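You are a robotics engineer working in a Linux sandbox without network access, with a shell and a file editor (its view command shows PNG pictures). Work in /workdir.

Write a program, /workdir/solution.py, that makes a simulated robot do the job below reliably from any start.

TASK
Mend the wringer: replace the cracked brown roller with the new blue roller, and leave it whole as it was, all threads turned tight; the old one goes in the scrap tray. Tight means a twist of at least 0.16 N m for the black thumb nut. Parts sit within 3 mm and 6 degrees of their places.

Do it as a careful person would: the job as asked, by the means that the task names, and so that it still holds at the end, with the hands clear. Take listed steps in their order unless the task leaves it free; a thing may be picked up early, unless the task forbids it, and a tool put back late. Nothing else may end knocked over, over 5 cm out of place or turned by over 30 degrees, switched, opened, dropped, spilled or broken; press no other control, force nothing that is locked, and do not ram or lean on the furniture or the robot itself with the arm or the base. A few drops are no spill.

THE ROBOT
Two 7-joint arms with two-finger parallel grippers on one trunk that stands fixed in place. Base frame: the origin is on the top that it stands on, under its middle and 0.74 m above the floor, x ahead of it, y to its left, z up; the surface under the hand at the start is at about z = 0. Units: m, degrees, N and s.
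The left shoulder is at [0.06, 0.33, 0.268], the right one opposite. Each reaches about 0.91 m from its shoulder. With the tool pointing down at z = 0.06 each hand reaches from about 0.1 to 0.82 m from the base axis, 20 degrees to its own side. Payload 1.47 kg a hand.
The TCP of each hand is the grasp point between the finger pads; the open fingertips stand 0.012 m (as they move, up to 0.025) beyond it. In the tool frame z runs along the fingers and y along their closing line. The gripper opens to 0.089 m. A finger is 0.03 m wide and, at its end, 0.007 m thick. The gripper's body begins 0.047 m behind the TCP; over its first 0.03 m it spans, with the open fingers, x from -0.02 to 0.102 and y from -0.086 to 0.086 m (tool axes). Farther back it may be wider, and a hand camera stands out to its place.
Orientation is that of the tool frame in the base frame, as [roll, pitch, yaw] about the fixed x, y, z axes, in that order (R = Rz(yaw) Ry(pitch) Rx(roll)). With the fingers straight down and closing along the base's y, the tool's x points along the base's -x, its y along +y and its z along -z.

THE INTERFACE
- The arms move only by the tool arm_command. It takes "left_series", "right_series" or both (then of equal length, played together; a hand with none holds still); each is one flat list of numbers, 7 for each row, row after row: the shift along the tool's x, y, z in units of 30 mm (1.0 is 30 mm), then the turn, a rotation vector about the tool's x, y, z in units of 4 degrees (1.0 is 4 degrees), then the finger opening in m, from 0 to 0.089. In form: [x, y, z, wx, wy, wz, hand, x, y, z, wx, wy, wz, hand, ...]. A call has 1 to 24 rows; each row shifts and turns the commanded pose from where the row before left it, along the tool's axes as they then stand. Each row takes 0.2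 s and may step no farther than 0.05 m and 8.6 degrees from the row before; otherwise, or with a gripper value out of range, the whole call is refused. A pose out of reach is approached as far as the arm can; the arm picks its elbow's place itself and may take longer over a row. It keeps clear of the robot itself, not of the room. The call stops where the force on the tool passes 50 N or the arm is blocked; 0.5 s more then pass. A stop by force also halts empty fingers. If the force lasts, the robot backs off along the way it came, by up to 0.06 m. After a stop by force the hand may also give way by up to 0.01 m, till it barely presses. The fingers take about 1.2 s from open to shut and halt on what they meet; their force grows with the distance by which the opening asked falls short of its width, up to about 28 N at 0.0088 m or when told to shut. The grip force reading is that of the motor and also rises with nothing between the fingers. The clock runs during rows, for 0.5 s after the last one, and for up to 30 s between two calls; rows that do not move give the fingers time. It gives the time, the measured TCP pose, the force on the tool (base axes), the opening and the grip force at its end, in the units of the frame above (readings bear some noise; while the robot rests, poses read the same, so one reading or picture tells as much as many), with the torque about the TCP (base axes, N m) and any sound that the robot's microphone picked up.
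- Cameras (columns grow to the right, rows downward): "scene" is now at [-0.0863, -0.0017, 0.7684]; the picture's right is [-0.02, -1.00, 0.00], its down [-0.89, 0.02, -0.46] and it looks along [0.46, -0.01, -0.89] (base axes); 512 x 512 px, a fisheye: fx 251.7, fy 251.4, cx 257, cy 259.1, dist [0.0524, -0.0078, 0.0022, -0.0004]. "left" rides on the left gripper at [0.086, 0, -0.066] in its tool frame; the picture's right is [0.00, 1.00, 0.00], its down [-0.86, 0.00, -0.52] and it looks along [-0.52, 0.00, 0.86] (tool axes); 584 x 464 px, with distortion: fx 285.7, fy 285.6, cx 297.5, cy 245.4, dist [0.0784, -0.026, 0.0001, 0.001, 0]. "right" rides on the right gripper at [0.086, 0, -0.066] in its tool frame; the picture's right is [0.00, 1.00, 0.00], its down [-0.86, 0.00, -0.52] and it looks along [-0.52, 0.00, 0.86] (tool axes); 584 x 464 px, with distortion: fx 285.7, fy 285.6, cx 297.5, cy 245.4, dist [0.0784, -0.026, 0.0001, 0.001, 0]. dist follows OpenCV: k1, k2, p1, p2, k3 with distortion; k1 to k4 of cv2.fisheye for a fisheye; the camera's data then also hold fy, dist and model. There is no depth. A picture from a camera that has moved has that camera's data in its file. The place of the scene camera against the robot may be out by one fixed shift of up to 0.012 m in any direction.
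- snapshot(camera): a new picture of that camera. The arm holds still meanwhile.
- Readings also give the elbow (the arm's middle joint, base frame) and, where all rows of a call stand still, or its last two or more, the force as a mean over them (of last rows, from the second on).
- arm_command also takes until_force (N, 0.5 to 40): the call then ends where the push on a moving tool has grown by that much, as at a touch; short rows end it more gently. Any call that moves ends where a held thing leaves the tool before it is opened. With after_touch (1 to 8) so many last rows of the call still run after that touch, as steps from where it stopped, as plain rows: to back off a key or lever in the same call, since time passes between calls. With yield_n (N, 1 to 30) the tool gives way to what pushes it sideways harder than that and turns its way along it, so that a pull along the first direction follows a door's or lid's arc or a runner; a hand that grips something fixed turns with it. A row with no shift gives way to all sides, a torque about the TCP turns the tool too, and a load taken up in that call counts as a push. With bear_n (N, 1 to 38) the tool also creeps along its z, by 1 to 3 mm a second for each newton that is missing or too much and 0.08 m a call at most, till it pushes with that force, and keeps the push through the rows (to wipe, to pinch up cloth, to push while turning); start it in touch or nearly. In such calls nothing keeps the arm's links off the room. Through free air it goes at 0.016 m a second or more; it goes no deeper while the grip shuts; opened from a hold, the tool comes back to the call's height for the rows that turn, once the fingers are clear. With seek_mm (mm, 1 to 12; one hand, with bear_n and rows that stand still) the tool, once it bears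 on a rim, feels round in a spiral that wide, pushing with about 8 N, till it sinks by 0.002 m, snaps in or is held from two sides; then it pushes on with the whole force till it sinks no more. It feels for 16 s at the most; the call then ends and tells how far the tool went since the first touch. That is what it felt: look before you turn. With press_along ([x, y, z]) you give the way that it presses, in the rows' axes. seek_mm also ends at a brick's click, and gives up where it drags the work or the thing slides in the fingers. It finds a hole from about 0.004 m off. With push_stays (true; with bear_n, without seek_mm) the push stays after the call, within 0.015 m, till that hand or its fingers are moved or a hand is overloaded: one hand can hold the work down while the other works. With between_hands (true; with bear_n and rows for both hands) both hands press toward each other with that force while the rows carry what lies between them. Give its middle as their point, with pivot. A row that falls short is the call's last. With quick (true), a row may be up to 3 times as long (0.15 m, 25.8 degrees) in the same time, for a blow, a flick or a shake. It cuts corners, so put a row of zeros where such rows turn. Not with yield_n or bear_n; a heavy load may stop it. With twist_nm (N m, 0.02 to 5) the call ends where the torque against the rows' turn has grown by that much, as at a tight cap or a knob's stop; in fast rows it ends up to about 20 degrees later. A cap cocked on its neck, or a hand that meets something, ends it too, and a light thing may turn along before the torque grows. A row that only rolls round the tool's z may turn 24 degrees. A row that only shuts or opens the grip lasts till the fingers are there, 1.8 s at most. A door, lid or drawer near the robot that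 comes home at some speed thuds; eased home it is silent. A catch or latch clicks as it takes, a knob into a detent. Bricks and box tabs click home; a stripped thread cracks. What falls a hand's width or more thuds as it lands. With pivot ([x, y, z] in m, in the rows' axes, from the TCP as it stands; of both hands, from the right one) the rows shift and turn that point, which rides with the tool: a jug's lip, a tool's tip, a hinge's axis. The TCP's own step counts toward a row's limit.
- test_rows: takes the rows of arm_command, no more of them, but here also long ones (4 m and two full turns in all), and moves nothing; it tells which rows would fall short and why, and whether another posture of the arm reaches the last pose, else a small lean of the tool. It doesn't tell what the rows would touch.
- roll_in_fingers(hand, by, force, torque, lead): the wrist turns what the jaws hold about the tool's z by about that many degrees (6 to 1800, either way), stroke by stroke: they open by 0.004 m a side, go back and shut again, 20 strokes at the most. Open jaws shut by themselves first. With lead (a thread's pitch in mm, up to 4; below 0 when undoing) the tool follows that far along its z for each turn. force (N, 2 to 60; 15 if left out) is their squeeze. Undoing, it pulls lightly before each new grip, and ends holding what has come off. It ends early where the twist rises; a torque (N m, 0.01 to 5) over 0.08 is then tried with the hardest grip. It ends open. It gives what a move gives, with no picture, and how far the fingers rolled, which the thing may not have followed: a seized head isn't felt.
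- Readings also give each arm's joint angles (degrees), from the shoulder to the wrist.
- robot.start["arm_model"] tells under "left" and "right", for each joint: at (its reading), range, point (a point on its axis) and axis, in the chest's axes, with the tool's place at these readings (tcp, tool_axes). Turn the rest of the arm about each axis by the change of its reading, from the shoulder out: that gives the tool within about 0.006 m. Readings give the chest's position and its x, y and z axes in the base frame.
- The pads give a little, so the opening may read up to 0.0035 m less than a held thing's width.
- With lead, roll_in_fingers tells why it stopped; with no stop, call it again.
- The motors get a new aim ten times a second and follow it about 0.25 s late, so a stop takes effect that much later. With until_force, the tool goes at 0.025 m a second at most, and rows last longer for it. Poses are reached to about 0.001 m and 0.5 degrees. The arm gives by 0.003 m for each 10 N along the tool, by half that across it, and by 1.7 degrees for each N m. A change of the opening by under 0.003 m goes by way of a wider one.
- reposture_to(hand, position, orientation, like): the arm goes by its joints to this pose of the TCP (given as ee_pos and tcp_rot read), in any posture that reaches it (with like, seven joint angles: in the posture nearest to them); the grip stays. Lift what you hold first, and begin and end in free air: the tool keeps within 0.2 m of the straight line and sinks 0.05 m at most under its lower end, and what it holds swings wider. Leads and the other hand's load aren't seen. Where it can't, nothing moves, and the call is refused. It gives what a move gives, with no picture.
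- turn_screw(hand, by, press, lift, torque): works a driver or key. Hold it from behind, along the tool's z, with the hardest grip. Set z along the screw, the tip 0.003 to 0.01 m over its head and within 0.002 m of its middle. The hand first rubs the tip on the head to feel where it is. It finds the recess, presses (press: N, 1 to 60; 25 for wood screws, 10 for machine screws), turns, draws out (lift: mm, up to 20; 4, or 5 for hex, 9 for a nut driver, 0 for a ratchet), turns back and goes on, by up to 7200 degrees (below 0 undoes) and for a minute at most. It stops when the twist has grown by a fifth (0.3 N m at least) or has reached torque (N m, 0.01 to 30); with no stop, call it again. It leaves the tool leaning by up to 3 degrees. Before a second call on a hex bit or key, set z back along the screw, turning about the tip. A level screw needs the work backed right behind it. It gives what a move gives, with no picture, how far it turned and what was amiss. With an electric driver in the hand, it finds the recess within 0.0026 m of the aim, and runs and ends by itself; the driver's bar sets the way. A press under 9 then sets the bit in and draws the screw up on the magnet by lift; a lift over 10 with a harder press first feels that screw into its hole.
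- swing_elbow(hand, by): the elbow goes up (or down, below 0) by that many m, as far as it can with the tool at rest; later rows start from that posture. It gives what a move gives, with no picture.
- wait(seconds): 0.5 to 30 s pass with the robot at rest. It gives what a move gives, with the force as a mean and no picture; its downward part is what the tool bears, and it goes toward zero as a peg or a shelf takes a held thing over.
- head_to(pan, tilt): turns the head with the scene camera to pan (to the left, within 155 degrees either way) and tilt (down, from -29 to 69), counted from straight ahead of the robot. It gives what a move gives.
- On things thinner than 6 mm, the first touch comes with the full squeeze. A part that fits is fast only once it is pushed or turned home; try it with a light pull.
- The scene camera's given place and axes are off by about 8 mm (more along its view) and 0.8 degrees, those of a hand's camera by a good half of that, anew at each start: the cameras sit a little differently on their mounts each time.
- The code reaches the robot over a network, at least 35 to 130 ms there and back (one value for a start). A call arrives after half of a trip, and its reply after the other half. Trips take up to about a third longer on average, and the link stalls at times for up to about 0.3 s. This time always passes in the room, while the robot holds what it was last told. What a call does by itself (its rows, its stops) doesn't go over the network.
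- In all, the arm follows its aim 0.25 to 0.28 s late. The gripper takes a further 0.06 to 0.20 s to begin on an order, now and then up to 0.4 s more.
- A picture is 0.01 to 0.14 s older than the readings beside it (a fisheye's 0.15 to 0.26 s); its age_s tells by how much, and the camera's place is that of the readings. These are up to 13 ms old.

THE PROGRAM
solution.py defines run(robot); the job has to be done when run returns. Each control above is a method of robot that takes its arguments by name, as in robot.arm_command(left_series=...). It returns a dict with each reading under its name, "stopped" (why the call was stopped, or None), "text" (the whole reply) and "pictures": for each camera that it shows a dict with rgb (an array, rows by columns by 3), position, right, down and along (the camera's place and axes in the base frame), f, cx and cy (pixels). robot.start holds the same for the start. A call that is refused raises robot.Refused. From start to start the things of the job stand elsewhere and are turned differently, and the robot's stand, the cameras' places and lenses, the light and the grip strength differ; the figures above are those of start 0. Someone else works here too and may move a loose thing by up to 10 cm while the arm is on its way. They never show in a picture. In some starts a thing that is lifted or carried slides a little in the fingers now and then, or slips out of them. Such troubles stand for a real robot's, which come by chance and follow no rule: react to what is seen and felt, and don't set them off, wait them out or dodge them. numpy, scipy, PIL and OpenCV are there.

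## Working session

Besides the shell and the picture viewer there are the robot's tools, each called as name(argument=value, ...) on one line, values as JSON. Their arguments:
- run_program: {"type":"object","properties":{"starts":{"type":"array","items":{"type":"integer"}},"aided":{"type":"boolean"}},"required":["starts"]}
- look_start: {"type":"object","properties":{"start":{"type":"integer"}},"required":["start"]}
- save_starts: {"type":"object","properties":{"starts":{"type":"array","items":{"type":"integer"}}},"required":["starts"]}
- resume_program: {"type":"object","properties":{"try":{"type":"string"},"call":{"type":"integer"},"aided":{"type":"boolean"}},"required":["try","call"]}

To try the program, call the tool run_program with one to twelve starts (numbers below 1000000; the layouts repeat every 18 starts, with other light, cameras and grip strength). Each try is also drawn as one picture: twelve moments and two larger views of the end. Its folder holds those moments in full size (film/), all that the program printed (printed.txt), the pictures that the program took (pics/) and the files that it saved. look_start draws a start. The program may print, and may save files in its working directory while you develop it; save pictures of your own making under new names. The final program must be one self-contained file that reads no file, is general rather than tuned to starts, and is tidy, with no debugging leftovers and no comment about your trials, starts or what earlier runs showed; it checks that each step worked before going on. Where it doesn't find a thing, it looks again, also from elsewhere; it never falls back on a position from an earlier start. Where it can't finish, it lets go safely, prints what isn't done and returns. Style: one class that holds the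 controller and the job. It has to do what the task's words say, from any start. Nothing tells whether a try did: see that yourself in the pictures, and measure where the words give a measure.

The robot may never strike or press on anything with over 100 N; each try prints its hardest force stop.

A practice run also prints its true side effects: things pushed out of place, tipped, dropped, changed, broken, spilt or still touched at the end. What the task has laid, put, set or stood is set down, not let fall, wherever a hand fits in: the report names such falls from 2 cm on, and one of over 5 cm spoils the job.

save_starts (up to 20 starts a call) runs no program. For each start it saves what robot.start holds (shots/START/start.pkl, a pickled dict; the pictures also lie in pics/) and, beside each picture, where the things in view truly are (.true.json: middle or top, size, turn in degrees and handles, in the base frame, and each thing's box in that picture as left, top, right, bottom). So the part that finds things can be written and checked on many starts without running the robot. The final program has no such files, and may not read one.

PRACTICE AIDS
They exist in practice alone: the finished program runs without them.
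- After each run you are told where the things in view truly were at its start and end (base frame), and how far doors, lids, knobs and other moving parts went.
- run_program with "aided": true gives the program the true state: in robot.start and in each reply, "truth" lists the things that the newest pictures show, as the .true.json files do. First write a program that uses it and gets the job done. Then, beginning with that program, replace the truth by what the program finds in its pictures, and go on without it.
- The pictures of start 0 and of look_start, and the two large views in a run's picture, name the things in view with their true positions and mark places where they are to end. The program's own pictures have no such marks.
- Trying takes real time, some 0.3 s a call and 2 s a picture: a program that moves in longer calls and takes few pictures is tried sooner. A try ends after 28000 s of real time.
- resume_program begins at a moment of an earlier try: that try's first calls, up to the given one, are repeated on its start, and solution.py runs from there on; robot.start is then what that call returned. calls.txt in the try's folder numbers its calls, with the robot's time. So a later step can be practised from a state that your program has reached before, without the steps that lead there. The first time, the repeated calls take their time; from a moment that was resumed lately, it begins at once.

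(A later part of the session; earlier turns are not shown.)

```bash
cd /workdir && cat dev/p2.py dev/p3.py
```

```text
class WringerRepair:
    def __init__(self, robot):
        self.robot = robot
        self.state = robot.start
        self.opening = dict.fromkeys(HANDS, OPEN)
        self.mount = {camera: np.eye(4) for camera in HANDS + ('scene',)}
        self.correction = np.eye(4)
        self.table_colour = {}
        self.calibrated = set()
        self.arms = {hand: self.read_arm(hand) for hand in HANDS}
        self.hands = HANDS
        self.ground = np.full(MAP_SHAPE, LOW, np.float32)
        self.table = np.ones(MAP_SHAPE, bool)
        self.poses = {}
        self.models = {}
        self.seated = set()
        self.misses = []
        self.held = None

    def part(self, name):
        """The model of a thing as it rests now."""
        return self.models.get(name) or MODELS.get(name) or MODELS[kind_of(name)]

    # ---- kinematics

    def read_arm(self, hand):
        model, chest = self.robot.start['arm_model'][hand], self.robot.start['chest position']
        axes = np.array(model['axis']) / np.linalg.norm(model['axis'], axis=1)[:, None]
        tool = shift(*np.add(model['tcp'], chest))
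        tool[:3, :3] = Rotation.from_matrix(np.transpose(model['tool_axes'])).as_matrix()
        return dict(axes=axes, points=np.add(model['point'], chest), at=np.array(model['at']),
                    range=np.array(model['range']), tool=tool, sense=np.sign(axes[0, 2]))

    def forward(self, hand, joints):
        arm, frame, points, axes = self.arms[hand], np.eye(4), [], []
        for axis, point, angle in zip(arm['axes'], arm['points'], np.radians(joints - arm['at'])):
            points.append(placed(frame, point))
            axes.append(frame[:3, :3] @ axis)
            joint = spin(axis * angle)
            joint[:3, 3] = point - joint[:3, :3] @ point
            frame = frame @ joint
        return frame @ arm['tool'], np.array(points), np.array(axes)

    def solve(self, hand, pose):
        """Joint angles of the elbow-up posture for a tool pose, or None."""
        arm, wrist = self.arms[hand], pose[:3, 3] - 0.25 * pose[:3, 2]
        if np.linalg.norm(wrist - arm['points'][1]) > 0.74:
            return None
        azimuth = self.azimuth(hand, wrist)
        roll = wrap(azimuth - bearing_of(pose[:3, 1]) - 90)
        joints = np.array([arm['sense'] * azimuth, -10, 0, 120, 0, 70, arm['sense'] * roll])
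        lowest, highest = (arm['range'] + [3, -3]).T
        for step in range(30):
            tool, points, axes = self.forward(hand, joints)
            error = np.r_[pose[:3, 3] - tool[:3, 3], 0.3 * turn_vector(pose @ inv(tool))]
            if np.linalg.norm(error) < 3e-4:
                return joints
            jacobian = np.vstack([np.cross(axes, tool[:3, 3] - points).T, 0.3 * axes.T])
            if step < 15:
                jacobian[:, 2] = 0
            else:
                jacobian[:, (joints <= lowest) | (joints >= highest)] = 0
            change = jacobian.T @ np.linalg.solve(jacobian @ jacobian.T + 1e-4 * np.eye(6), error)
            joints = joints + np.degrees(change) * min(1, 0.4 / np.abs(change).max())
            joints[6] = wrap(joints[6])
            joints = np.clip(joints, lowest, highest)
        return None

    def shoulder(self, hand):
        return self.arms[hand]['points'][0, :2]

    def azimuth(self, hand, point):
        return bearing_of(point[:2] - self.shoulder(hand))

    def heading(self, hand, pose):
        """Where the hand's camera points, counted from the arm's azimuth."""
        return wrap(bearing_of(pose[:3, 1]) + 90 - self.azimuth(hand, pose[:3, 3]))

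    def around_shoulder(self, hand, azimuth, radius, z, lean):
        return shift(*self.shoulder(hand), z) @ turn('z', azimuth) @ shift(radius) @ downward(0, lean)

    def lookout(self, hand, outward=40, radius=0.28):
        """A high pose, at an azimuth counted from straight ahead toward the hand's own side."""
        return self.around_shoulder(hand, outward * np.sign(self.shoulder(hand)[1]), radius, 0.42, 20)

    # ---- motion

    def tool(self, hand):
        pose = shift(*self.state[hand + '_ee_pos'])
        pose[:3, :3] = Rotation.from_euler('xyz', self.state[hand + '_tcp_rot'], degrees=True).as_matrix()
        return pose

    def width(self, hand):
        return self.state[hand + '_grip_width']

    def joints(self, hand):
        return np.array(self.state[hand + '_joint angles'])

    def rows(self, hand, poses, step, angle):
        rows, start = [], self.tool(hand)
        for pose in poses:
            distance, degrees = gap(start, pose)
            count = max(1, int(np.ceil(max(distance / step, degrees / angle))))
            change = inv(start) @ pose
            rotation = turn_vector(change) / count
            for i in range(count):
                along = placed(spin(-rotation * i), change[:3, 3] / count)
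                rows.append([*along / 0.03, *np.degrees(rotation) / 4, self.opening[hand]])
            start = pose
        return rows

    def send(self, hand, rows, **options):
        """Plays rows; returns why they were stopped, or None."""
        for i in range(0, len(rows), 24):
            series = {hand + '_series': np.ravel(rows[i:i + 24]).tolist()}
            self.state = self.robot.arm_command(**series, **options)
            if self.state['stopped']:
                return self.state['stopped']
        return None

    def move(self, hand, *poses, step=0.03, angle=7.0, **options):
        return self.send(hand, self.rows(hand, poses, step, angle), **options)

    def steadied(self, hand, pose):
        """The pose with the hand's present tilt where that is near enough, as small tilts jog the arm."""
        here = self.tool(hand)
        change = turn_vector(inv(here) @ pose)
        if np.degrees(np.linalg.norm(change[:2])) < 0.7:
            change[:2] = 0
        return shift(*(pose - here)[:3, 3]) @ here @ spin(change)

    def settle(self, hand, pose, tolerance=0.0006):
        for _ in range(4):
            aim = self.steadied(hand, pose)
            distance, degrees = gap(self.tool(hand), aim)
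            if distance < tolerance and degrees < 0.3:
                break
            self.move(hand, aim)
        return gap(self.tool(hand), pose)[0] < 0.003

    def grip(self, hand, opening):
        self.opening[hand] = opening
        self.send(hand, [[0, 0, 0, 0, 0, 0, opening]])

    def swing(self, hand, pose):
        """Takes an empty hand to a high pose by its joints, in the elbow-up posture."""
        joints = self.solve(hand, pose)
        if joints is None:
            return False
        angles = Rotation.from_matrix(pose[:3, :3]).as_euler('xyz', degrees=True)
        try:
            self.state = self.robot.reposture_to(hand=hand, position=pose[:3, 3].tolist(),
                                                 orientation=angles.tolist(), like=joints.tolist())
        except self.robot.Refused:
            return False
        return gap(self.tool(hand), pose)[0] < 0.01

    # ---- vision

    def look(self, camera):
        picture = self.robot.snapshot(camera=camera)['pictures'][camera]
        stated = np.eye(4)
        stated[:3] = np.transpose([picture[key] for key in ('right', 'down', 'along', 'position')])
        view = dict(picture, camera=camera, stated=self.correction @ stated, covers=[])
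        if camera in HANDS:
            view['covers'] = [placed(self.tool(camera), solid) for solid in finger_solids(self.width(camera))]
        if camera not in self.table_colour:
            ahead = project(view, self.eye(view), grid((0.1, -0.4), 0.02, (48, 21), 0.0))
            clear = look_up(self.unhidden(view), ahead) > 0.99
            self.table_colour[camera] = np.median(look_up(view['rgb'], ahead)[clear], axis=0)
        return dict(view, tones=tones(view['rgb'], self.table_colour[camera]))

    def eye(self, view):
        return view['stated'] @ self.mount[view['camera']]

    def unhidden(self, view, solids=()):
        """Mask of the pixels that neither the view's covers, such as the fingers, nor the given solids hide."""
        covered = np.zeros(view['rgb'].shape[:2], np.uint8)
        for solid in [*view['covers'], *solids]:
            between = np.concatenate([solid, (solid[:, None] + solid[::3]).reshape(-1, 3) / 2])
            fill_hull(covered, project(view, self.eye(view), between), 1)
        margin = 3 if view['camera'] in self.calibrated else 16
        return cv2.dilate(covered, np.ones((2 * margin + 1,) * 2, np.uint8)) == 0

    def singled_out(self, views, name, level):
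        """The views with the other parts covered up as far as they stand above the level on which a thing rests."""
        others = [placed(pose, solid) for other, pose in self.poses.items() for solid in self.part(other).solids
                  if other not in (name, 'wringer', 'tray') and name != 'tray']
        others = [solid for solid in others if solid[:, 2].max() > level + 0.005]
        return [dict(view, covers=view['covers'] + others) for view in views]

    def votes(self, views, colour, points):
        """For a grid of points: how many views show the colour there, and how many show the place."""
        shown, seen = 0.0, 0.0
        for view in views:
            pixels, clear = project(view, self.eye(view), points), self.unhidden(view)
            shown = shown + look_up(colour_mask(view['tones'], colour) & clear, pixels)
            seen = seen + look_up(clear, pixels)
        return shown, seen

    def match(self, views, name, centre, reach, cell=0.004, avoid=()):
        """The best placement of a thing's pattern on the level of `centre` and within `reach` of it, and its score."""
        def share(colour, z):
            shown, seen = self.votes(views, colour, places + [0, 0, z])
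            return np.minimum(shown / np.maximum(0.7 * seen, 1.0), 1.0).astype(np.float32)

        pattern, views = self.part(name).pattern, self.singled_out(views, name, centre[2])
        half = int(max(np.linalg.norm(region[:, :2], axis=1).max() for _, region, _ in pattern) / cell) + 1
        size = 2 * (int(reach / cell) + half) + 1
        places = grid(centre - cell * (size // 2), cell, (size, size), centre[2])
        layers = [share(colour, region[0, 2]) for colour, region, _ in pattern]
        in_the_open = 0.3 + cv2.blur(share('table', 0.0), (2 * half + 1,) * 2) if is_small(name) else 1.0
        allowed = np.linalg.norm(places - centre, axis=2) <= reach
        allowed &= look_up(self.table, on_map(places)) > 0.5
        for point in avoid:
            allowed &= np.linalg.norm((places - point) * [1, 1, 2], axis=2) > 0.025
        best, best_score = None, -np.inf
        for yaw in (0,) if is_small(name) else range(0, 180, 3):
            score = np.where(allowed, 0.0, -9.0)
            for layer, (_, region, weight) in zip(layers, pattern):
                kernel = np.zeros((2 * half + 1,) * 2, np.float32)
                fill_hull(kernel, placed(turn('z', yaw), region)[:, :2] / cell + half, 1)
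                score += in_the_open * cv2.filter2D(layer, -1, kernel * (weight / kernel.sum()))
            if score.max() > best_score:
                best_score = score.max()
                best = shift(*places.reshape(-1, 3)[score.argmax()]) @ turn('z', yaw)
        return best, best_score

    def outline(self, view, solids, pose):
        """Points on the solids' silhouette (in their own frame) with its outward normals in the picture."""
        eye, points, normals, hulls = self.eye(view), [], [], []
        flats = []
        for solid in solids:
            seen = placed(inv(eye) @ pose, solid)
            flats.append((seen[:, :2] / np.maximum(seen[:, 2:], 0.004)).astype(np.float32))
            hulls.append(cv2.convexHull(flats[-1], returnPoints=False)[:, 0])
        for index, (solid, hull) in enumerate(zip(solids, hulls)):
            others = [flats[j][hulls[j]] for j in range(len(solids)) if j != index]
            for a, b in zip(solid[hull], solid[np.roll(hull, -1)]):
                count = int(np.clip(np.linalg.norm(b - a) / 0.002, 1, 30))
                for point in a + np.outer((np.arange(count) + 0.5) / count, b - a):
                    seen = placed(inv(eye) @ pose, point)
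                    flat = tuple(seen[:2] / max(seen[2], 0.004))
                    if all(cv2.pointPolygonTest(other, flat, False) < 0 for other in others):
                        points.append(point)
                        normals.append(point + 0.01 * (b - a))
        points, ahead = np.array(points), np.array(normals)
        along = project(view, eye, placed(pose, ahead)) - project(view, eye, placed(pose, points))
        return points, along[:, ::-1] * [1, -1] / np.linalg.norm(along, axis=1)[:, None]

    def edges(self, view, part, pose, reach):
        """Outline points, their normals, the pixels of the edges found across them, and weights."""
        points, normals = self.outline(view, part.outlined, pose)
        pixels = project(view, self.eye(view), placed(pose, points))
        steps = np.arange(-reach - 2.0, reach + 2.1, 0.5)
        lines = pixels[:, None] + steps[:, None] * normals[:, None]
        profile = look_up(view['tones'] @ np.float32(part.mix), lines)
        clear = look_up(self.unhidden(view, [placed(pose, solid) for solid in part.hiding]), lines) > 0.99
        fall = (profile[:, :-8] + profile[:, 2:-6] - profile[:, 6:-2] - profile[:, 8:]) / 2
        fall = np.where(clear[:, :-8] & clear[:, 8:], np.maximum(fall, 0), 0)
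        steps = steps[4:-4]
        peak = np.argmax(fall * (1 - 0.4 * np.abs(steps) / reach), axis=1)
        near = fall ** 4 * (np.abs(steps - steps[peak, None]) <= 2) + 1e-12
        found = pixels + normals * ((near @ steps) / near.sum(1))[:, None]
        weights = np.clip(fall.max(1) / 0.3, 0, 1) ** 2
        usable = clear[:, len(clear[0]) // 2 - 4] & clear[:, len(clear[0]) // 2 + 4]
        return points[usable], normals[usable], found[usable], weights[usable]

    def fit(self, views, part, pose, slack=None, reaches=None, mount_slack=None):
        """Fits a thing's outline to the edges in the views.

        `slack` tells how far the pose may shift (m) and turn (degrees) about its own axes, by default
        on its level; with `mount_slack` the camera's mount is fitted along. Returns the pose and the
        share of the outline that lies on an edge."""
        def changed(frame, change):
            return frame @ shift(*change[:3]) @ spin(np.radians(change[3:6]))

        camera, slack = views[0]['camera'], slack or (0.01, 0.01, 0, 0, 0, 8 * bool(part.period))
        scales = np.r_[slack, np.zeros(6) if mount_slack is None else mount_slack, 1.0]
        free, state = np.flatnonzero(scales), np.zeros(13)
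        start, mount, support = pose, self.mount[camera], 0.0
        for reach in reaches or ((12, 8, 5, 3, 3) if camera in self.calibrated else (16, 12, 8, 7)):
            found = [self.edges(view, part, pose, reach) for view in views]
            weights = np.concatenate([edges[3] for edges in found])
            if len(weights) < 8:
                return pose, 0.0

            def misfit(values):
                change = values * scales
                thing, fixing = changed(start, change[:6]), changed(mount, change[6:12])
                return np.nan_to_num(np.concatenate([
                    np.sum((project(view, view['stated'] @ fixing, placed(thing, points)) - pixels) * normals, 1)
                    for view, (points, normals, pixels, _) in zip(views, found)]) + change[12])

            residuals = misfit(state)
            slopes = np.transpose([(misfit(state + 0.01 * np.eye(13)[i]) - residuals) / 0.01 for i in free])
            step = np.zeros(len(free))
            for spread in np.geomspace(reach, 0.25 * reach, 6):
                trust = 0.3 * weights / (1 + ((residuals + slopes @ step) / spread) ** 2) ** 2
                step = -np.linalg.solve(slopes.T @ (trust[:, None] * slopes) + np.eye(len(free)),
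                                        slopes.T @ (trust * residuals) + state[free])
            state[free] += step
            pose = changed(start, (state * scales)[:6])
            self.mount[camera] = changed(mount, (state * scales)[6:12])
            support = np.mean(weights * (np.abs(misfit(state) - state[12] / 2) < reach / 2))
        return pose, support

    def silhouette(self, view, solids, pose):
        image = np.zeros(view['rgb'].shape[:2], np.uint8)
        for solid in solids:
            fill_hull(image, project(view, self.eye(view), placed(pose, solid)), 1)
        return image

    def agreement(self, views, solids, colour, pose):
        """How well the solids' silhouette and a colour cover each other in the views, from 0 to 1."""
        both, either = 0, 1
        for view in views:
            drawn = self.silhouette(view, solids, pose)
            blobs = cv2.connectedComponents(np.uint8(colour_mask(view['tones'], colour)))[1]
            shown = np.isin(blobs, blobs[drawn > 0]) & (blobs > 0)
            counted = cv2.dilate(drawn, np.ones((41, 41), np.uint8)) & self.unhidden(view)
            both, either = both + np.sum(drawn & shown & counted), either + np.sum((drawn | shown) & counted)
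        return both / either

    def steel_share(self, views, part, pose):
        """How much of the place of a bearing's spring shows steel."""
        places = [self.silhouette(view, part.hiding, pose) & self.unhidden(view) for view in views]
        steel = sum(np.sum(place & colour_mask(view['tones'], 'steel')) for place, view in zip(places, views))
        return steel / (np.sum(places) + 1)

    def brass_shift(self, view, pose):
        """By how many pixels the foot of a bearing between the fingers is off its place; None if it does not show."""
        drawn = self.silhouette(view, BLOCK[:2], pose)
        foot = np.flatnonzero(drawn.any(1))[0]
        brass = colour_mask(view['tones'], 'brass') & drawn.any(0)
        rows = np.flatnonzero(brass[foot - 25:foot + 28].sum(1) > 2)
        return abs(rows[0] - 29) if len(rows) else None
```

```bash
cd /workdir && cat dev/p4.py
```

```text
    # ---- the room

    def pillars(self):
        return np.array([*map(self.shoulder, HANDS), (0.0, 0.0)])

    def pillar_distance(self, points):
        return np.linalg.norm(points[..., None, :2] - self.pillars(), axis=-1).min(-1)

    def pillar_gap(self, points):
        """Clearance of points from the robot's columns, which carry wider parts above."""
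        return (self.pillar_distance(points) - np.where(points[:, 2] > 0.17, 0.1, 0.06)).min()

    def chart(self, views):
        """Maps the heights of what stays: bare table, low things, the tall white leaflet and what lies beyond."""
        bare = self.votes(views, 'table', FLOOR)[0] > 0.5
        top = largest_hull(cv2.erode(np.uint8(bare), np.ones((7, 7), np.uint8)))
        ground = np.where(bare & top, 0, LOW).astype(np.float32)
        unknown = ~bare & (self.footprints(self.poses, 0.03) == 0) & (self.pillar_distance(FLOOR) > 0.13)
        unknown = cv2.morphologyEx(np.uint8(closed(unknown, 7)), cv2.MORPH_OPEN, np.ones((9, 9), np.uint8)) > 0
        white = np.zeros(MAP_SHAPE, np.uint8)
        for z in np.arange(0.07, 0.26, 0.03):
            shown, table = (self.votes(views, colour, FLOOR + [0, 0, z])[0] for colour in ('white', 'table'))
            white[(shown > 1.5) & (table < 0.5) & unknown & top] = 1
        if white.any():
            leaflet = largest_hull(cv2.dilate(white, np.ones((25, 65), np.uint8), anchor=(40, 12)) & unknown & top)
            depths = [FLOOR[leaflet] @ turn('z', yaw)[:3, 0] for yaw in range(-40, 41)]
            behind = max((depth - depth.min() for depth in depths), key=lambda depth: np.maximum(0.03 - depth, 0).sum())
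            ground[leaflet] = np.minimum(LEAFLET_SLOPE * behind + 0.005, TALL)
        ground[~top & (FLOOR[..., 0] > 0.5)] = WALL
        ground[self.footprints(self.poses, 0.015) > 0] = 0
        self.ground = cv2.morphologyEx(ground, cv2.MORPH_OPEN, np.ones((3, 3), np.uint8))
        self.table = top & (self.ground <= LOW)

    def footprints(self, names, margin, ground=None):
        heights = np.zeros(MAP_SHAPE, np.float32) if ground is None else ground
        for name in names:
            for solid in self.part(name).solids:
                points = placed(self.poses[name], solid)
                layer = fill_hull(np.zeros_like(heights), on_map(points), points[:, 2].max())
                heights = np.maximum(heights, layer)
        size = 2 * round(margin / MAP_CELL) + 1
        return cv2.dilate(heights, cv2.getStructuringElement(cv2.MORPH_ELLIPSE, (size, size)))

    def heights(self, margin, without=()):
        return self.footprints([name for name in self.poses if name not in without], margin, self.ground)

    def headroom(self, heights, points):
        cells = np.round(on_map(points)).astype(int)
        columns, rows = np.clip(cells, 0, np.subtract(MAP_SHAPE[::-1], 1)).T
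        return (points[:, 2] - heights[rows, columns]).min()

    def on_table(self, pose, margin=0.0):
        """Whether a place is clear of the wringer and the tray."""
        return self.headroom(self.footprints(('wringer', 'tray'), margin), at_height(pose, 0.0)[None, :3, 3]) == 0

    def set_ground(self, place, height):
        """Corrects the low part of the map round a place, and sets the leaflet's slope back if it covers the place."""
        distance, slope = np.linalg.norm((FLOOR - place)[..., :2], axis=2), (self.ground > LOW) & (self.ground < TALL)
        self.ground[slope] = np.maximum(self.ground[slope] - self.ground[slope & (distance < 0.008)].max(initial=0), 0)
        self.ground[(distance < 0.05) & (self.ground <= LOW)] = height

    def room(self, without):
        return np.minimum(distances(self.heights(0.0, without)), self.pillar_distance(FLOOR) - 0.11)

    def nearness(self, names, reach=0.13):
        """A map that falls from 1 at these things to 0 at `reach` from them."""
        return np.maximum(1 - distances(self.footprints(names, 0.0)) / reach, 0)

    def parking(self, name, home=None):
        """Free places on the table for a part as (cost, pose), those handiest to `home` first.

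        Parts are set well apart, and the places next to the bearings are kept for these."""
        home, part = self.poses[name] if home is None else home, self.part(name)
        room, places = self.room([] if part.loose else [name]), FLOOR[::4, ::4]
        radius = np.linalg.norm(places[..., :2] - self.shoulder(self.hands[0]), axis=2)
        costs = np.linalg.norm(places[..., :2] - home[:2, 3], axis=2) * 4 + np.maximum(abs(radius - 0.42) - 0.12, 0) * 15
        costs += np.maximum(0.32 - np.linalg.norm(places[..., :2] - self.shoulder(self.hands[1]), axis=2), 0) * 15
        length = 0.0 if is_small(name) else np.ptp(np.concatenate(part.solids)[:, 0])
        bearings = [other for other in self.seated if kind_of(other) == 'bearing' != kind_of(name)]
        cramped = np.maximum((0.14 if part.loose else 0.075) - room, 0) * 20
        cramped += 2 * self.nearness(self.loose_parts(name)) + 3 * self.nearness(bearings, 0.23)
        spots = []
        for swing in range(-180, 180, 30) if part.period else (0,):
            level = turn('z', bearing_of(home[:3, 0]) + swing)
            spine = [on_map(places + x * level[:3, 0]) for x in np.linspace(-length / 2, length / 2, 9)]
            total = costs + abs(swing) / 240 + np.max([look_up(cramped, cells) for cells in spine], 0)
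            total[np.min([look_up(room, cells) for cells in spine], 0) < 0.05] = np.inf
            while total.min() < 6:
                place = places.reshape(-1, 3)[total.argmin()]
                spots.append((total.min(), shift(*place) @ level))
                total[np.linalg.norm(places - place, axis=2) < 0.035] = np.inf
        return sorted(spots, key=first)[:400]

    def handy(self, name, part, home):
        """Parking places from which the main hand can take a part with its proper grip."""
        maps, tools = [self.heights(0.015, [name])], [tool for taking, _ in holds(part)[:2] for _, tool in taking]
        places = ((cost, pose) for cost, pose in self.parking(name, home)
                  if any(self.strain(self.hands[0], pose @ tool, part.opening, maps) < np.inf for tool in tools))
        return list(itertools.islice(places, 60))

    # ---- planning

    def route(self, hand, start, end, load=None, without=()):
        """Tool poses from start to end that pass round the shoulder and low over all things, or None.

        `load` holds the points of a carried part in the tool's frame."""
        def polar(pose):
            azimuth, heading = self.azimuth(hand, pose[:3, 3]), self.heading(hand, pose)
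            tilt = turn_vector(inv(downward(azimuth + heading)) @ pose)
            return np.array([azimuth, np.linalg.norm(pose[:2, 3] - self.shoulder(hand)), heading, *tilt])

        def misses_pillars(path):
            gaps = [self.pillar_gap(placed(pose, load)) for pose in (start, end, *path)]
            return min(gaps) > min(0.015, *gaps[:2]) - 0.004

        heights, points = self.heights(0.02, without), gripper_points(self.opening[hand])
        points = points if load is None else np.concatenate([points, load])
        origin, goal = polar(start), polar(end)
        span = np.abs(goal - origin)
        count = int(max(span[0] / 3, span[1] / 0.02, (span[0] + span[2]) / 7, span[3:].max() / 0.1)) + 3
        best, best_cost = None, np.inf
        for bulge, timing in itertools.product((0.0, -0.05, 0.05, 0.1, 0.2), (1.0, 0.5, 2.0)):
            level = []
            for share in np.linspace(0, 1, count + int(abs(bulge) / 0.01)):
                azimuth, radius, heading, *tilt = origin + (goal - origin) * share ** np.array([1, 1, timing, 1, 1, 1])
                radius += bulge * np.sin(np.pi * share)
                level.append(shift(*self.shoulder(hand)) @ turn('z', azimuth) @ shift(radius) @ downward(heading) @ spin(tilt))
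            needed = np.array([0.018 - self.headroom(heights, placed(pose, points)) for pose in level])
            needed[[0, -1]] = np.maximum(needed[[0, -1]], [start[2, 3], end[2, 3]])
            needed[1:-1] = maximum_filter1d(needed[1:-1], 3)
            needed = np.minimum(np.maximum.accumulate(needed), np.maximum.accumulate(needed[::-1])[::-1])
            path = [shift(z=z) @ pose for z, pose in zip(needed, level)]
            cost = needed.max() + 0.3 * needed.mean() + 0.3 * abs(bulge) + 0.01 * (timing != 1)
            if cost < best_cost and (load is None or misses_pillars(path)):
                best, best_cost = path, cost
        return best

    def ways_out(self, hand, name, tool, load, seated):
        """Ways for the tool to lead a part clear of its place: upward, and out of the wringer then sideways."""
        up = shift(z=ENTRY[kind_of(name)] + 0.015 if seated else 0.02) @ tool
        ways = [[up]]
        if seated and kind_of(name) in ('bearing', 'roller'):
            heights, gripper = self.heights(0.01, [name]), gripper_points(self.part(name).opening)
            for side in (0.095, -0.095):
                steps = [shift(*self.poses['wringer'][:3, 1] * side * share) @ up for share in np.linspace(0.4, 1, 7)]
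                room = min(self.headroom(heights, placed(step, np.concatenate([gripper, load]))) for step in steps)
                if room > 0.002 and self.pillar_gap(placed(steps[-1], load)) > 0.015 and self.solve(hand, steps[-1]) is not None:
                    ways.append([up, steps[-1]])
        return ways

    def effort(self, name, path, load):
        """Cost of carrying a part along a way: best is short, low and well clear of the other loose parts."""
        places, swept = np.array(path)[:, :3, 3], np.array([placed(tool, load) for tool in path])
        steps = np.linalg.norm(np.diff(places, axis=0), axis=1)
        near = look_up(self.nearness(self.loose_parts(name)), on_map(swept)).max(1)
        return steps @ (10 * (places[1:, 2] + places[:-1, 2]) + 8 * near[1:]) + 12 * places[:, 2].max()

    def haul(self, hand, name, pick, put, grasp):
        """The effort and the tool poses that carry a part, held at `grasp` in the tool's frame, to just above `put`."""
        load, paths = placed(grasp, lattice(self.part(name).solids)), []
        for out, back in itertools.product(self.ways_out(hand, name, pick, load, name in self.seated),
                                           self.ways_out(hand, name, put, load, in_wringer(put @ grasp))):
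            path = self.route(hand, out[-1], back[-1], load, [name])
            if path:
                paths.append([*out, *path, *back[::-1]])
        return min(((self.effort(name, path, load), path) for path in paths), key=first, default=(np.inf, None))

    def strain(self, hand, pose, opening, maps):
        """How awkward a tool pose is; infinite where it is out of reach or the hand or wrist would touch something.

        `maps` are height maps with growing margins."""
        points = np.concatenate([placed(stage, gripper_points(opening)) for stage in (pose, retreat(pose)[0])])
        tight = [self.headroom(heights, points) < 0.001 for heights in maps]
        joints = None if tight[0] else self.solve(hand, pose)
        if joints is None or abs(joints[4]) > 110 or self.headroom(maps[0], self.forward(hand, joints)[1][5] + WRIST) < 0:
            return np.inf
        limits = self.arms[hand]['range']
        spare = np.minimum(joints - limits[:, 0], limits[:, 1] - joints)
        missed = sum(np.allclose(pose, miss, atol=[0.3, 0.3, 0.3, 0.01]) for miss in self.misses)
        posture = np.sum(np.maximum(1 - spare / 20, 0) ** 2) + abs(joints[6]) / 600 + abs(joints[4]) / 150
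        return 0.7 * sum(tight) ** 2 + missed ** 2 + posture + max(15 - joints[5], 0) / 30

    def reachable(self, hand, poses):
        rows = self.rows(hand, poses, 4.0, 180.0)
        try:
            reply = self.robot.test_rows(**{hand + '_series': np.ravel(rows).tolist()})
        except self.robot.Refused:
            return False
        return 'every row is in reach' in reply['text']

    def options(self, hand, name, targets):
        """Ways to take a part and set it down, as (cost, tool pose there, tool pose at the target, target)."""
        def rated(pose, tools):
            around = [self.ground] if kind_of(name) == 'bearing' and in_wringer(pose) else maps
            tools = [(cost + self.strain(hand, pose @ tool, part.opening, around), pose @ tool) for cost, tool in tools]
            return sorted((tool for tool in tools if tool[0] < np.inf), key=first)[:3]

        part, found = self.part(name), []
        maps = [self.heights(margin, [name]) for margin in (0.0, 0.005, 0.01)]
        for taking, setting in [(None, as_held(part, self.held[2]))] if self.held else holds(part):
            picks = [(0.0, self.tool(hand))] if self.held else rated(self.poses[name], taking)
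            puts = ((cost, target, rated(target, setting)) for cost, target in targets if picks)
            for cost, target, tools in itertools.islice((put for put in puts if put[2]), 12):
                pairs = [(cost + a + b + abs(self.heading(hand, pick) - self.heading(hand, put)) / 500, pick, put)
                         for a, pick in picks for b, put in tools]
                found += [(total + 0.2 * rank, pick, put, target)
                          for rank, (total, pick, put) in enumerate(sorted(pairs, key=first))]
        return sorted(found, key=first)

    def plan(self, hand, name, targets):
        """The best option for which the robot confirms the whole way, or None."""
        def thinned(path, count):
            return [path[i] for i in np.linspace(0, len(path) - 1, count).round().astype(int)]

        barred = set()
        options = (option for option in self.options(hand, name, targets) if option[1].tobytes() not in barred)
        for _ in range(8):
            ways = []
            for cost, pick, put, target in itertools.islice(options, 20):
                effort, path = self.haul(hand, name, pick, put, inv(pick) @ self.poses[name])
                if path:
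                    ways.append((cost + effort, path, pick, put, target))
            for _, path, pick, put, target in (way for way in sorted(ways, key=first) if way[2].tobytes() not in barred):
                there = [] if self.held else thinned(self.route(hand, self.tool(hand), pick), 7) + [pick]
                if self.reachable(hand, [*there, *thinned(path, 14), put]):
                    return pick, put, target
                if there and not self.reachable(hand, there):
                    barred.add(pick.tobytes())
        return None

    # ---- moving about

    def rise(self, hand):
        here = self.tool(hand)
        for outward in (0.0, 0.1):
            away = turn('z', self.azimuth(hand, here[:3, 3]))[:3, 0] * outward
            self.move(hand, shift(*away) @ at_height(here, max(here[2, 3], 0.36)), step=0.045)
            if self.tool(hand)[2, 3] > 0.34:
                break

    def glide(self, hand, pose):
        """Takes an empty hand over all things to a pose; True if it strikes something on the way and gives up."""
        struck = 'force' in (self.move(hand, *self.route(hand, self.tool(hand), pose), pose, step=0.04) or '')
        if struck:
            self.rise(hand)
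        return struck

    def relocate(self, hand, pose):
        """Takes an empty hand up, over to above the pose by its joints, and down to it."""
        self.rise(hand)
        if self.swing(hand, at_height(pose, max(pose[2, 3], 0.36))):
            self.move(hand, pose, step=0.04)
        else:
            self.swing(hand, self.around_shoulder(hand, self.azimuth(hand, pose[:3, 3]), 0.35, 0.38, 0))
            self.glide(hand, pose)

    def travel(self, hand, pose):
        """Takes an empty hand to a pose that is open from above, with the arm in its usual posture."""
        usual = self.solve(hand, self.tool(hand))
        if usual is not None and np.abs(usual - self.joints(hand)).max() < 25 and self.glide(hand, pose):
            return False
        if gap(self.tool(hand), pose)[0] > 0.006 or gap(self.tool(hand), pose)[1] > 2:
            self.relocate(hand, pose)
        return gap(self.tool(hand), pose)[0] < 0.006

    def stow(self, hand):
        if gap(self.tool(hand), self.lookout(hand))[0] > 0.02:
            self.relocate(hand, self.lookout(hand))

    def vantage(self, hand, point, height, heading=0.0, lean=0.0):
        """A free pose for the open hand over a point."""
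        radius = np.clip(np.linalg.norm(point[:2] - self.shoulder(hand)), 0.2 if heading else 0.27, 0.55)
        pose = self.around_shoulder(hand, self.azimuth(hand, point), radius, 0.0, 0)
        pose = pose @ turn('z', -heading) @ turn('y', min(max(radius - 0.27, 0) * 150, lean))
        needed = 0.03 - self.headroom(self.heights(0.02), placed(pose, gripper_points(OPEN)))
        return shift(z=max(needed, point[2] + height)) @ pose

    def hover(self, hand, point, height):
        """Puts the other hand away and brings this one, open, over a point."""
        self.stow(HANDS[1 - HANDS.index(hand)])
        self.opening[hand] = OPEN
        self.travel(hand, self.vantage(hand, point, height))

    def round_about(self, pose, height, lean=0.0):
        """Pictures of a place from three sides."""
        hand, views = self.nearest_hand(pose), []
        self.hover(hand, pose[:3, 3], height)
        for heading in (-120, 120, 0):
            self.glide(hand, self.vantage(hand, pose[:3, 3], height, heading, lean))
            views.append(self.look(hand))
        return views

    def nearest_hand(self, pose):
        near = np.linalg.norm(pose[:2, 3] - self.shoulder(self.hands[0])) < 0.6
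        return self.hands[0] if near else min(HANDS, key=lambda hand: np.linalg.norm(pose[:2, 3] - self.shoulder(hand)))
```

```bash
cd /workdir && sed -n 1,310p dev/p5.py
```

```text
    # ---- finding things

    def survey(self, farther=0.0):
        """Pictures of the whole table from both hands and from the head."""
        views = []
        for hand in HANDS:
            self.stow(hand)
            self.grip(hand, OPEN)
        for hand in HANDS:
            for outward, radius in ((-10, 0.33), (-50, 0.33), (95, 0.25), (40, 0.28)):
                if self.swing(hand, self.lookout(hand, outward, radius + farther)):
                    views.append(self.look(hand))
            self.stow(hand)
        self.state = self.robot.head_to(pan=0, tilt=60)
        return views + [self.look('scene')]

    def find_things(self):
        views = self.survey()
        for name in ('wringer', 'tray', 'new roller'):
            pose, score = self.match(views, name, TABLE_MIDDLE, 0.85, 0.006)
            note('found', name, fmt(pose), round(score, 2))
            if score < 0.4:
                views = self.survey(0.08) + views
                pose, score = self.match(views, name, TABLE_MIDDLE, 0.85, 0.006)
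            if score < 0.3:
                raise RuntimeError(f'the {name} is not to be seen')
            self.poses[name] = pose
        views = [view for view in views if view['camera'] in HANDS]
        ends = [self.poses['wringer'] @ turn('z', yaw) for yaw in (0, 180)]
        self.poses['wringer'] = max(ends, key=lambda frame: self.handle_score(views, frame))
        self.chart(views)
        self.fill_wringer()
        middle = (self.poses['wringer'] + self.poses['new roller'])[:2, 3] / 2
        self.hands = sorted(HANDS, key=lambda hand: np.linalg.norm(middle - self.shoulder(hand)))

    def handle_score(self, views, frame):
        """How well the views agree on a wooden crank handle at the frame's far end."""
        points = placed(frame, grid((0.19, -0.06), 0.004, (31, 9), 0.128))
        (wood, seen), (table, _) = self.votes(views, 'wood', points), self.votes(views, 'table', points)
        return ((wood - table).mean(1) / np.maximum(seen.mean(1), 2)).max()

    def fill_wringer(self):
        self.seated = set(SEATS) - {'new roller', 'near spring', 'far spring'}
        self.poses.update({name: self.poses['wringer'] @ SEATS[name] for name in self.seated})

    def seat(self, name):
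        """Where a part comes to rest when it is put in; for a nut that is the tip of its rod."""
        return self.poses['wringer'] @ SEATS[name] @ shift(z=THREAD * (kind_of(name) == 'nut'))

    def circle(self, hand, pose, distance):
        """Pictures of a nut on its rod from round about."""
        def aim(heading, lean):
            return shift(*pose[:3, 3]) @ shift(z=0.0135) @ downward(azimuth + heading, lean) @ shift(z=-distance)

        views, azimuth = [], self.azimuth(hand, pose[:3, 3])
        self.travel(hand, aim(0, 0))
        for heading, lean in ((-135, 0), (-45, 25), (45, 0), (135, 25)):
            self.move(hand, aim(heading, lean))
            views.append(self.look(hand))
        return views

    def measure_rod(self, hand, name):
        """The place of a nut on its rod; the first one also tells how the hand's camera sits."""
        nut, pose, slack = MODELS['nut'], self.poses[name], (0.01, 0.01, 0.001, 0, 0, 0)
        for _ in range(3):
            views = self.circle(hand, pose, 0.13)
            guesses = [pose @ shift(*offset) for offset in box((0, -0.012, 0.012), (0, -0.012, 0.012, -0.024, 0.024), (0,))]
            pose = max((self.fit(views, nut, guess, slack, (16, 10, 7))[0] for guess in guesses),
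                       key=lambda guess: self.agreement(views, nut.solids, nut.colour, guess))
            note('rod guess', name, fmt(pose))
            mount_slack = None if hand in self.calibrated else MOUNT_SLACK
            pose, _ = self.fit(views, nut, pose, slack, (20, 16, 10, 5, 3, 3), mount_slack)
            views += self.circle(hand, pose, 0.05)
            pose, support = self.fit(views, nut, pose, slack, (10, 5, 3, 3), mount_slack)
            note('rod', name, fmt(pose), round(support, 2))
            if support > 0.6:
                self.calibrated.add(hand)
                return pose[:2, 3]
        raise RuntimeError(f'the {name} is not to be seen on the wringer')

    def measure_wringer(self):
        rods = {name: self.measure_rod(self.hands[0], name) for name in ('far nut', 'near nut')}
        span = rods['far nut'] - rods['near nut']
        if abs(np.linalg.norm(span) - 2 * ROD_SPAN) > 0.004:
            raise RuntimeError('the nuts are not where the wringer has its rods')
        self.poses['wringer'] = shift(*(rods['near nut'] + span / 2)) @ turn('z', bearing_of(span))
        note('wringer', fmt(self.poses['wringer']), np.linalg.norm(span))
        self.fill_wringer()

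    def confirm(self, views, name, pose):
        """Whether the pictures show a thing at a pose."""
        seen, support = self.fit(views, self.part(name), pose)
        distance, degrees = gap(seen, pose)
        note('confirm', name, fmt(seen), round(support, 2), round(1000 * distance, 1), round(degrees, 1))
        return support > 0.4 and distance < (0.006 if views[0]['camera'] in self.calibrated else 0.014) and degrees < 9

    def recognise(self, views, name, place):
        """Whether the thing lies at a place; if so, its pose and its way of resting are noted."""
        last, fits, views = bearing_of(self.poses.get(name, place)[:3, 0]), [], self.singled_out(views, name, place[2, 3])
        levels = (0.0,) if name == 'tray' or self.on_table(place, 0.015) else (0.0, 0.004, 0.01)
        levels = (PERCH, PERCH - 0.005) if place[2, 3] > 0.011 else levels
        for kind in [kind for kind in MODELS if kind_of(kind) == kind_of(name)] if is_small(name) else [name]:
            part = MODELS[kind]
            yaws = np.arange(0, part.period or 1, 30) if is_small(name) else [wrap(2 * (bearing_of(place[:3, 0]) - last)) / 2]
            for yaw, level, along in itertools.product(yaws, levels, part.doubt):
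                pose, support = self.fit(views, part, shift(*place[:2, 3], level) @ turn('z', last + yaw) @ shift(along))
                looks = [(part.outlined + part.hiding, part.colour)] + [(part.outlined, colour) for colour in part.hues]
                cover = max(self.agreement(views, solids, colour, pose) for solids, colour in looks)
                fits.append((support + cover - 5 * level, support, cover, kind, pose))
        score, support, _, kind, pose = max(fits, key=first)
        note('recognise', name, fmt(place), [(fit[3], fmt(fit[4]), round(fit[1], 2), round(fit[2], 2)) for fit in [max(fits, key=first)] + sorted([f for f in fits if f[3] != kind], key=first)[-1:]])
        if support < 0.3 or score < 1.1:
            return False
        if views[0]['camera'] not in self.calibrated:
            pose, _ = self.fit(views, MODELS[kind], pose, mount_slack=MOUNT_SLACK)
        self.poses[name], self.models[name] = pose, MODELS[kind]
        self.set_ground(pose[:3, 3], pose[2, 3])
        return True

    def whereabouts(self, name, last):
        """Yields places where a loose thing may lie: its last one, then others near that, then all over the table.

        Where it is not on the table, it may be perched on something low."""
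        views, tried = [], []
        yield last
        for centre, reach, count in ((last, 0.2, 2), (self.poses['wringer'], 0.68, 4), (last, 0.35, 4)):
            views += self.survey() if reach > 0.5 else self.round_about(last, 0.25, 20)
            for level in [0.0] * count + [PERCH] * (count // 2) * (name != 'tray'):
                place, score = self.match(views, name, at_height(centre, level)[:3, 3], reach, avoid=tried)
                note('search', name, reach, fmt(place), round(score, 2))
                if score > 0.2:
                    tried.append(place[:3, 3])
                    yield place

    def locate(self, name, last=None):
        """Finds a loose thing and measures its pose. Returns the pictures that show it."""
        for place in self.whereabouts(name, self.poses[name] if last is None else last):
            for reach in (0.11, 0.03):
                views, aim = self.round_about(place, self.part(name).overhead), place
                place, score = self.match(views, name, aim[:3, 3], reach, 0.002 if is_small(name) else 0.004)
                note('match', name, fmt(place), round(score, 2))
                if score < 0.15 or gap(place, aim)[0] < 0.035:
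                    break
            if score >= 0.15 and self.recognise(views, name, place):
                return views
        raise RuntimeError(f'the {name} is not to be found')

    def check_spring(self, views, name):
        """Looks for a bearing's spring if the pictures show the bearing without it."""
        spring, pose = spring_of(name), self.poses[name]
        if spring and spring not in self.poses and self.steel_share(views, self.part(name), pose) < 0.25:
            self.locate(spring, beneath(pose))

    def loose_parts(self, but):
        return sorted(set(self.poses) - self.seated - {but, 'wringer', 'tray'})

    def crowd(self, name):
        """The loose parts that lie within a finger's width of one."""
        around = self.footprints([name], 0.025) > 0
        return [other for other in self.loose_parts(name) if self.footprints([other], 0.0)[around].any()]

    def review(self, name):
        """Finds a part that has fallen, and the loose parts round it, which it may have knocked."""
        views = {name: self.locate(name)}
        for other in self.loose_parts(name):
            with contextlib.suppress(RuntimeError):
                if gap(self.poses[other], self.poses[name])[0] < (0.1 if is_small(name) else 0.25):
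                    views[other] = self.locate(other)
        for part in views:
            with contextlib.suppress(RuntimeError):
                self.check_spring(views[part], part)

    # ---- handling parts

    def holding(self, hand):
        return self.width(hand) > self.opening[hand] + 0.0095

    def squeeze(self, hand, name):
        part = self.part(name)
        self.grip(hand, 0.0 if part.loose else part.width - 0.014)
        return self.holding(hand) and (part.loose or abs(self.width(hand) - part.width) < 0.004)

    def let_go(self, hand, name):
        self.grip(hand, self.part(name).opening)
        self.held = None
        self.move(hand, *retreat(self.tool(hand)), step=0.015)

    def choose(self, name, targets):
        """A hand and its plan for taking a part to one of the targets, or else to a handier place; or None.

        The last value tells whether the plan ends at a target."""
        part = self.part(name)
        for final in (True, False):
            if not final and is_small(name) and name not in self.seated:
                self.models[name] = loosely(part)
            places = targets if final or not targets else self.handy(name, part, targets[0][1])
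            for hand in self.hands if places else ():
                farthest = max(np.linalg.norm(pose[:2, 3] - self.shoulder(hand)) for pose in (self.poses[name], places[0][1]))
                if farthest < 0.8 and (hand in self.calibrated or not in_wringer(places[0][1])):
                    if np.linalg.norm((self.tool(hand) - self.poses[name])[:2, 3]) > 0.06 or self.tool(hand)[2, 3] > 0.4:
                        self.hover(hand, self.poses[name][:3, 3], 0.12)
                    self.opening[hand] = self.part(name).opening
                    plan = self.plan(hand, name, places)
                    if plan:
                        return hand, plan, final
        return None

    def rake(self, name):
        """Draws a part that no hand can grip a little way into the open, with shut fingertips pressing on its top."""
        room, points = np.minimum(self.room([name]), 0.06), placed(self.poses[name], lattice(self.part(name).solids))
        way = max((turn('z', yaw)[:3, 0] for yaw in range(0, 360, 15)),
                  key=lambda direction: look_up(room, on_map(points + 0.035 * direction)[None]).mean())
        top, stroke = shift(*-0.004 * way) @ at_height(beneath(self.poses[name]), points[:, 2].max()), shift(*0.03 * way)
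        maps, starts = [self.heights(margin, [name]) for margin in (0.0, 0.005, 0.01)], []
        for hand, heading, lean in itertools.product(self.hands, range(0, 360, 90), range(-48, 49, 12)):
            edge = shift(0.015 * np.sign(lean), 0, -tip_reach(0.0))
            tool = shift(*top[:3, 3]) @ downward(bearing_of(way) + heading, lean) @ edge
            cost = self.strain(hand, tool, 0.0, maps) + self.strain(hand, stroke @ tool, 0.0, maps)
            starts.append((cost + abs(lean) / 20 + heading % 180 / 45 + self.hands.index(hand), hand, tool))
        cost, hand, tool = min(starts, key=first)
        note('rake', name, hand, round(cost, 2), np.round(way, 2), fmt(tool), np.round(tool[:3, 2], 2))
        if cost == np.inf or name in self.seated:
            raise RuntimeError(f'no hand can move the {name}')
        self.hover(hand, top[:3, 3], 0.12)
        self.grip(hand, 0.0)
        if self.travel(hand, shift(z=0.04) @ tool):
            touched = self.move(hand, shift(z=0.006 - top[2, 3]) @ tool, step=0.004, until_force=3)
            if touched and (self.tool(hand) - tool)[2, 3] < 0.012:
                self.move(hand, stroke @ self.tool(hand), step=0.002, bear_n=5, press_along=(-tool[2, :3]).tolist())
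            self.move(hand, shift(z=0.07) @ self.tool(hand), step=0.015)

    def close_in(self, hand, name, pick):
        """Brings the fingers round a part and grips it; False if it has gone or is badly held."""
        clear, hover = retreat(pick)
        if self.travel(hand, hover):
            if name not in self.seated and not self.confirm([self.look(hand)], name, self.poses[name]):
                self.misses.append(pick)
                return False
            self.settle(hand, hover, 0.001)
            stopped = self.move(hand, clear, shift(z=0.002) @ pick, step=0.005, until_force=6)
            if not stopped and self.settle(hand, pick) and self.squeeze(hand, name):
                self.held = hand, name, inv(self.tool(hand)) @ self.gripped(hand, name)
                return True
            note('missed', name, stopped, self.width(hand))
            self.let_go(hand, name)
        self.misses.append(pick)
        return False

    def gripped(self, hand, name):
        """Where a part lies once the fingers have centred and squared it."""
        tool, part, pose = self.tool(hand), self.part(name), self.poses[name]
        across = tool[:3, 1]
        pose = shift(*across * (across @ (tool[:3, 3] - placed(pose, [0, 0, part.z])))) @ pose
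        if part.period and not part.loose:
            pose = pose @ turn('z', (bearing_of(across) - bearing_of(pose[:3, 0]) + 45) % 90 - 45)
        return pose

    def carry(self, hand, name, put):
        """Lifts the held part and brings it over the tool pose `put`; False if that did not work out."""
        _, path = self.haul(hand, name, self.tool(hand), put, self.held[2])
        if not path:
            return False
        if name in self.seated and self.move(hand, path[0], step=0.005, until_force=20) and self.holding(hand):
            raise RuntimeError(f'the {name} sticks in the wringer')
        self.seated.discard(name)
        if self.holding(hand):
            self.move(hand, *path, step=0.025, angle=6)
        return self.holding(hand) and gap(self.tool(hand), path[-1])[0] < 0.008

    def set_down(self, hand, name, put, target):
        """Lowers the held part till it touches and lets go; False if it is lost or does not meet the table.

        After an early touch the place is shunned, and the part is taken to hang that much lower in the fingers."""
        self.settle(hand, shift(z=0.02) @ put, 0.0015)
        for _ in range(2):
            touched = self.move(hand, shift(z=-0.028) @ put, step=0.003, until_force=2.5)
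            height = (self.tool(hand) - put)[2, 3]
            if height < 0.009:
                break
        note('set down', name, round(1000 * height, 1), bool(self.state['stopped']))
        if not self.holding(hand):
            return False
        if height > 0.009 or not touched:
            self.set_ground(target[:3, 3], LOW)
            self.held = hand, name, inv(put) @ shift(z=-max(height, 0)) @ put @ self.held[2]
            return False
        self.poses[name] = shift(*(self.tool(hand) - put)[:2, 3]) @ target
        self.let_go(hand, name)
        return True

    def sag(self, hand, name):
        """How far the held part has slid down in the fingers."""
        pose = self.tool(hand) @ self.held[2]
        seen, support = self.fit([self.look(hand)], self.part(name), pose, (0, 0, 0.004, 0, 0, 0))
        note('sag', name, fmt(pose), fmt(seen), round(support, 2))
        return np.clip((pose - seen)[2, 3], -0.006, 0.006) if support > 0.4 else 0.0

    def lower(self, hand, aim, entry):
        """Lowers a held part toward the tool pose `aim`, in short steps as long as one end may catch and tilt it."""
        def tilting():
            return self.tool(hand)[:3, 1] @ self.state[hand + '_ft_torque']

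        free = tilting()
        for height in np.arange(entry + 0.006, entry / 2, -0.005):
            stopped = self.move(hand, self.steadied(hand, shift(z=height) @ aim), step=0.002, until_force=8)
            if stopped or abs(tilting() - free) > 0.3:
                note('caught', bool(stopped), round(tilting() - free, 2))
                return
        for force in (3, 8):
```

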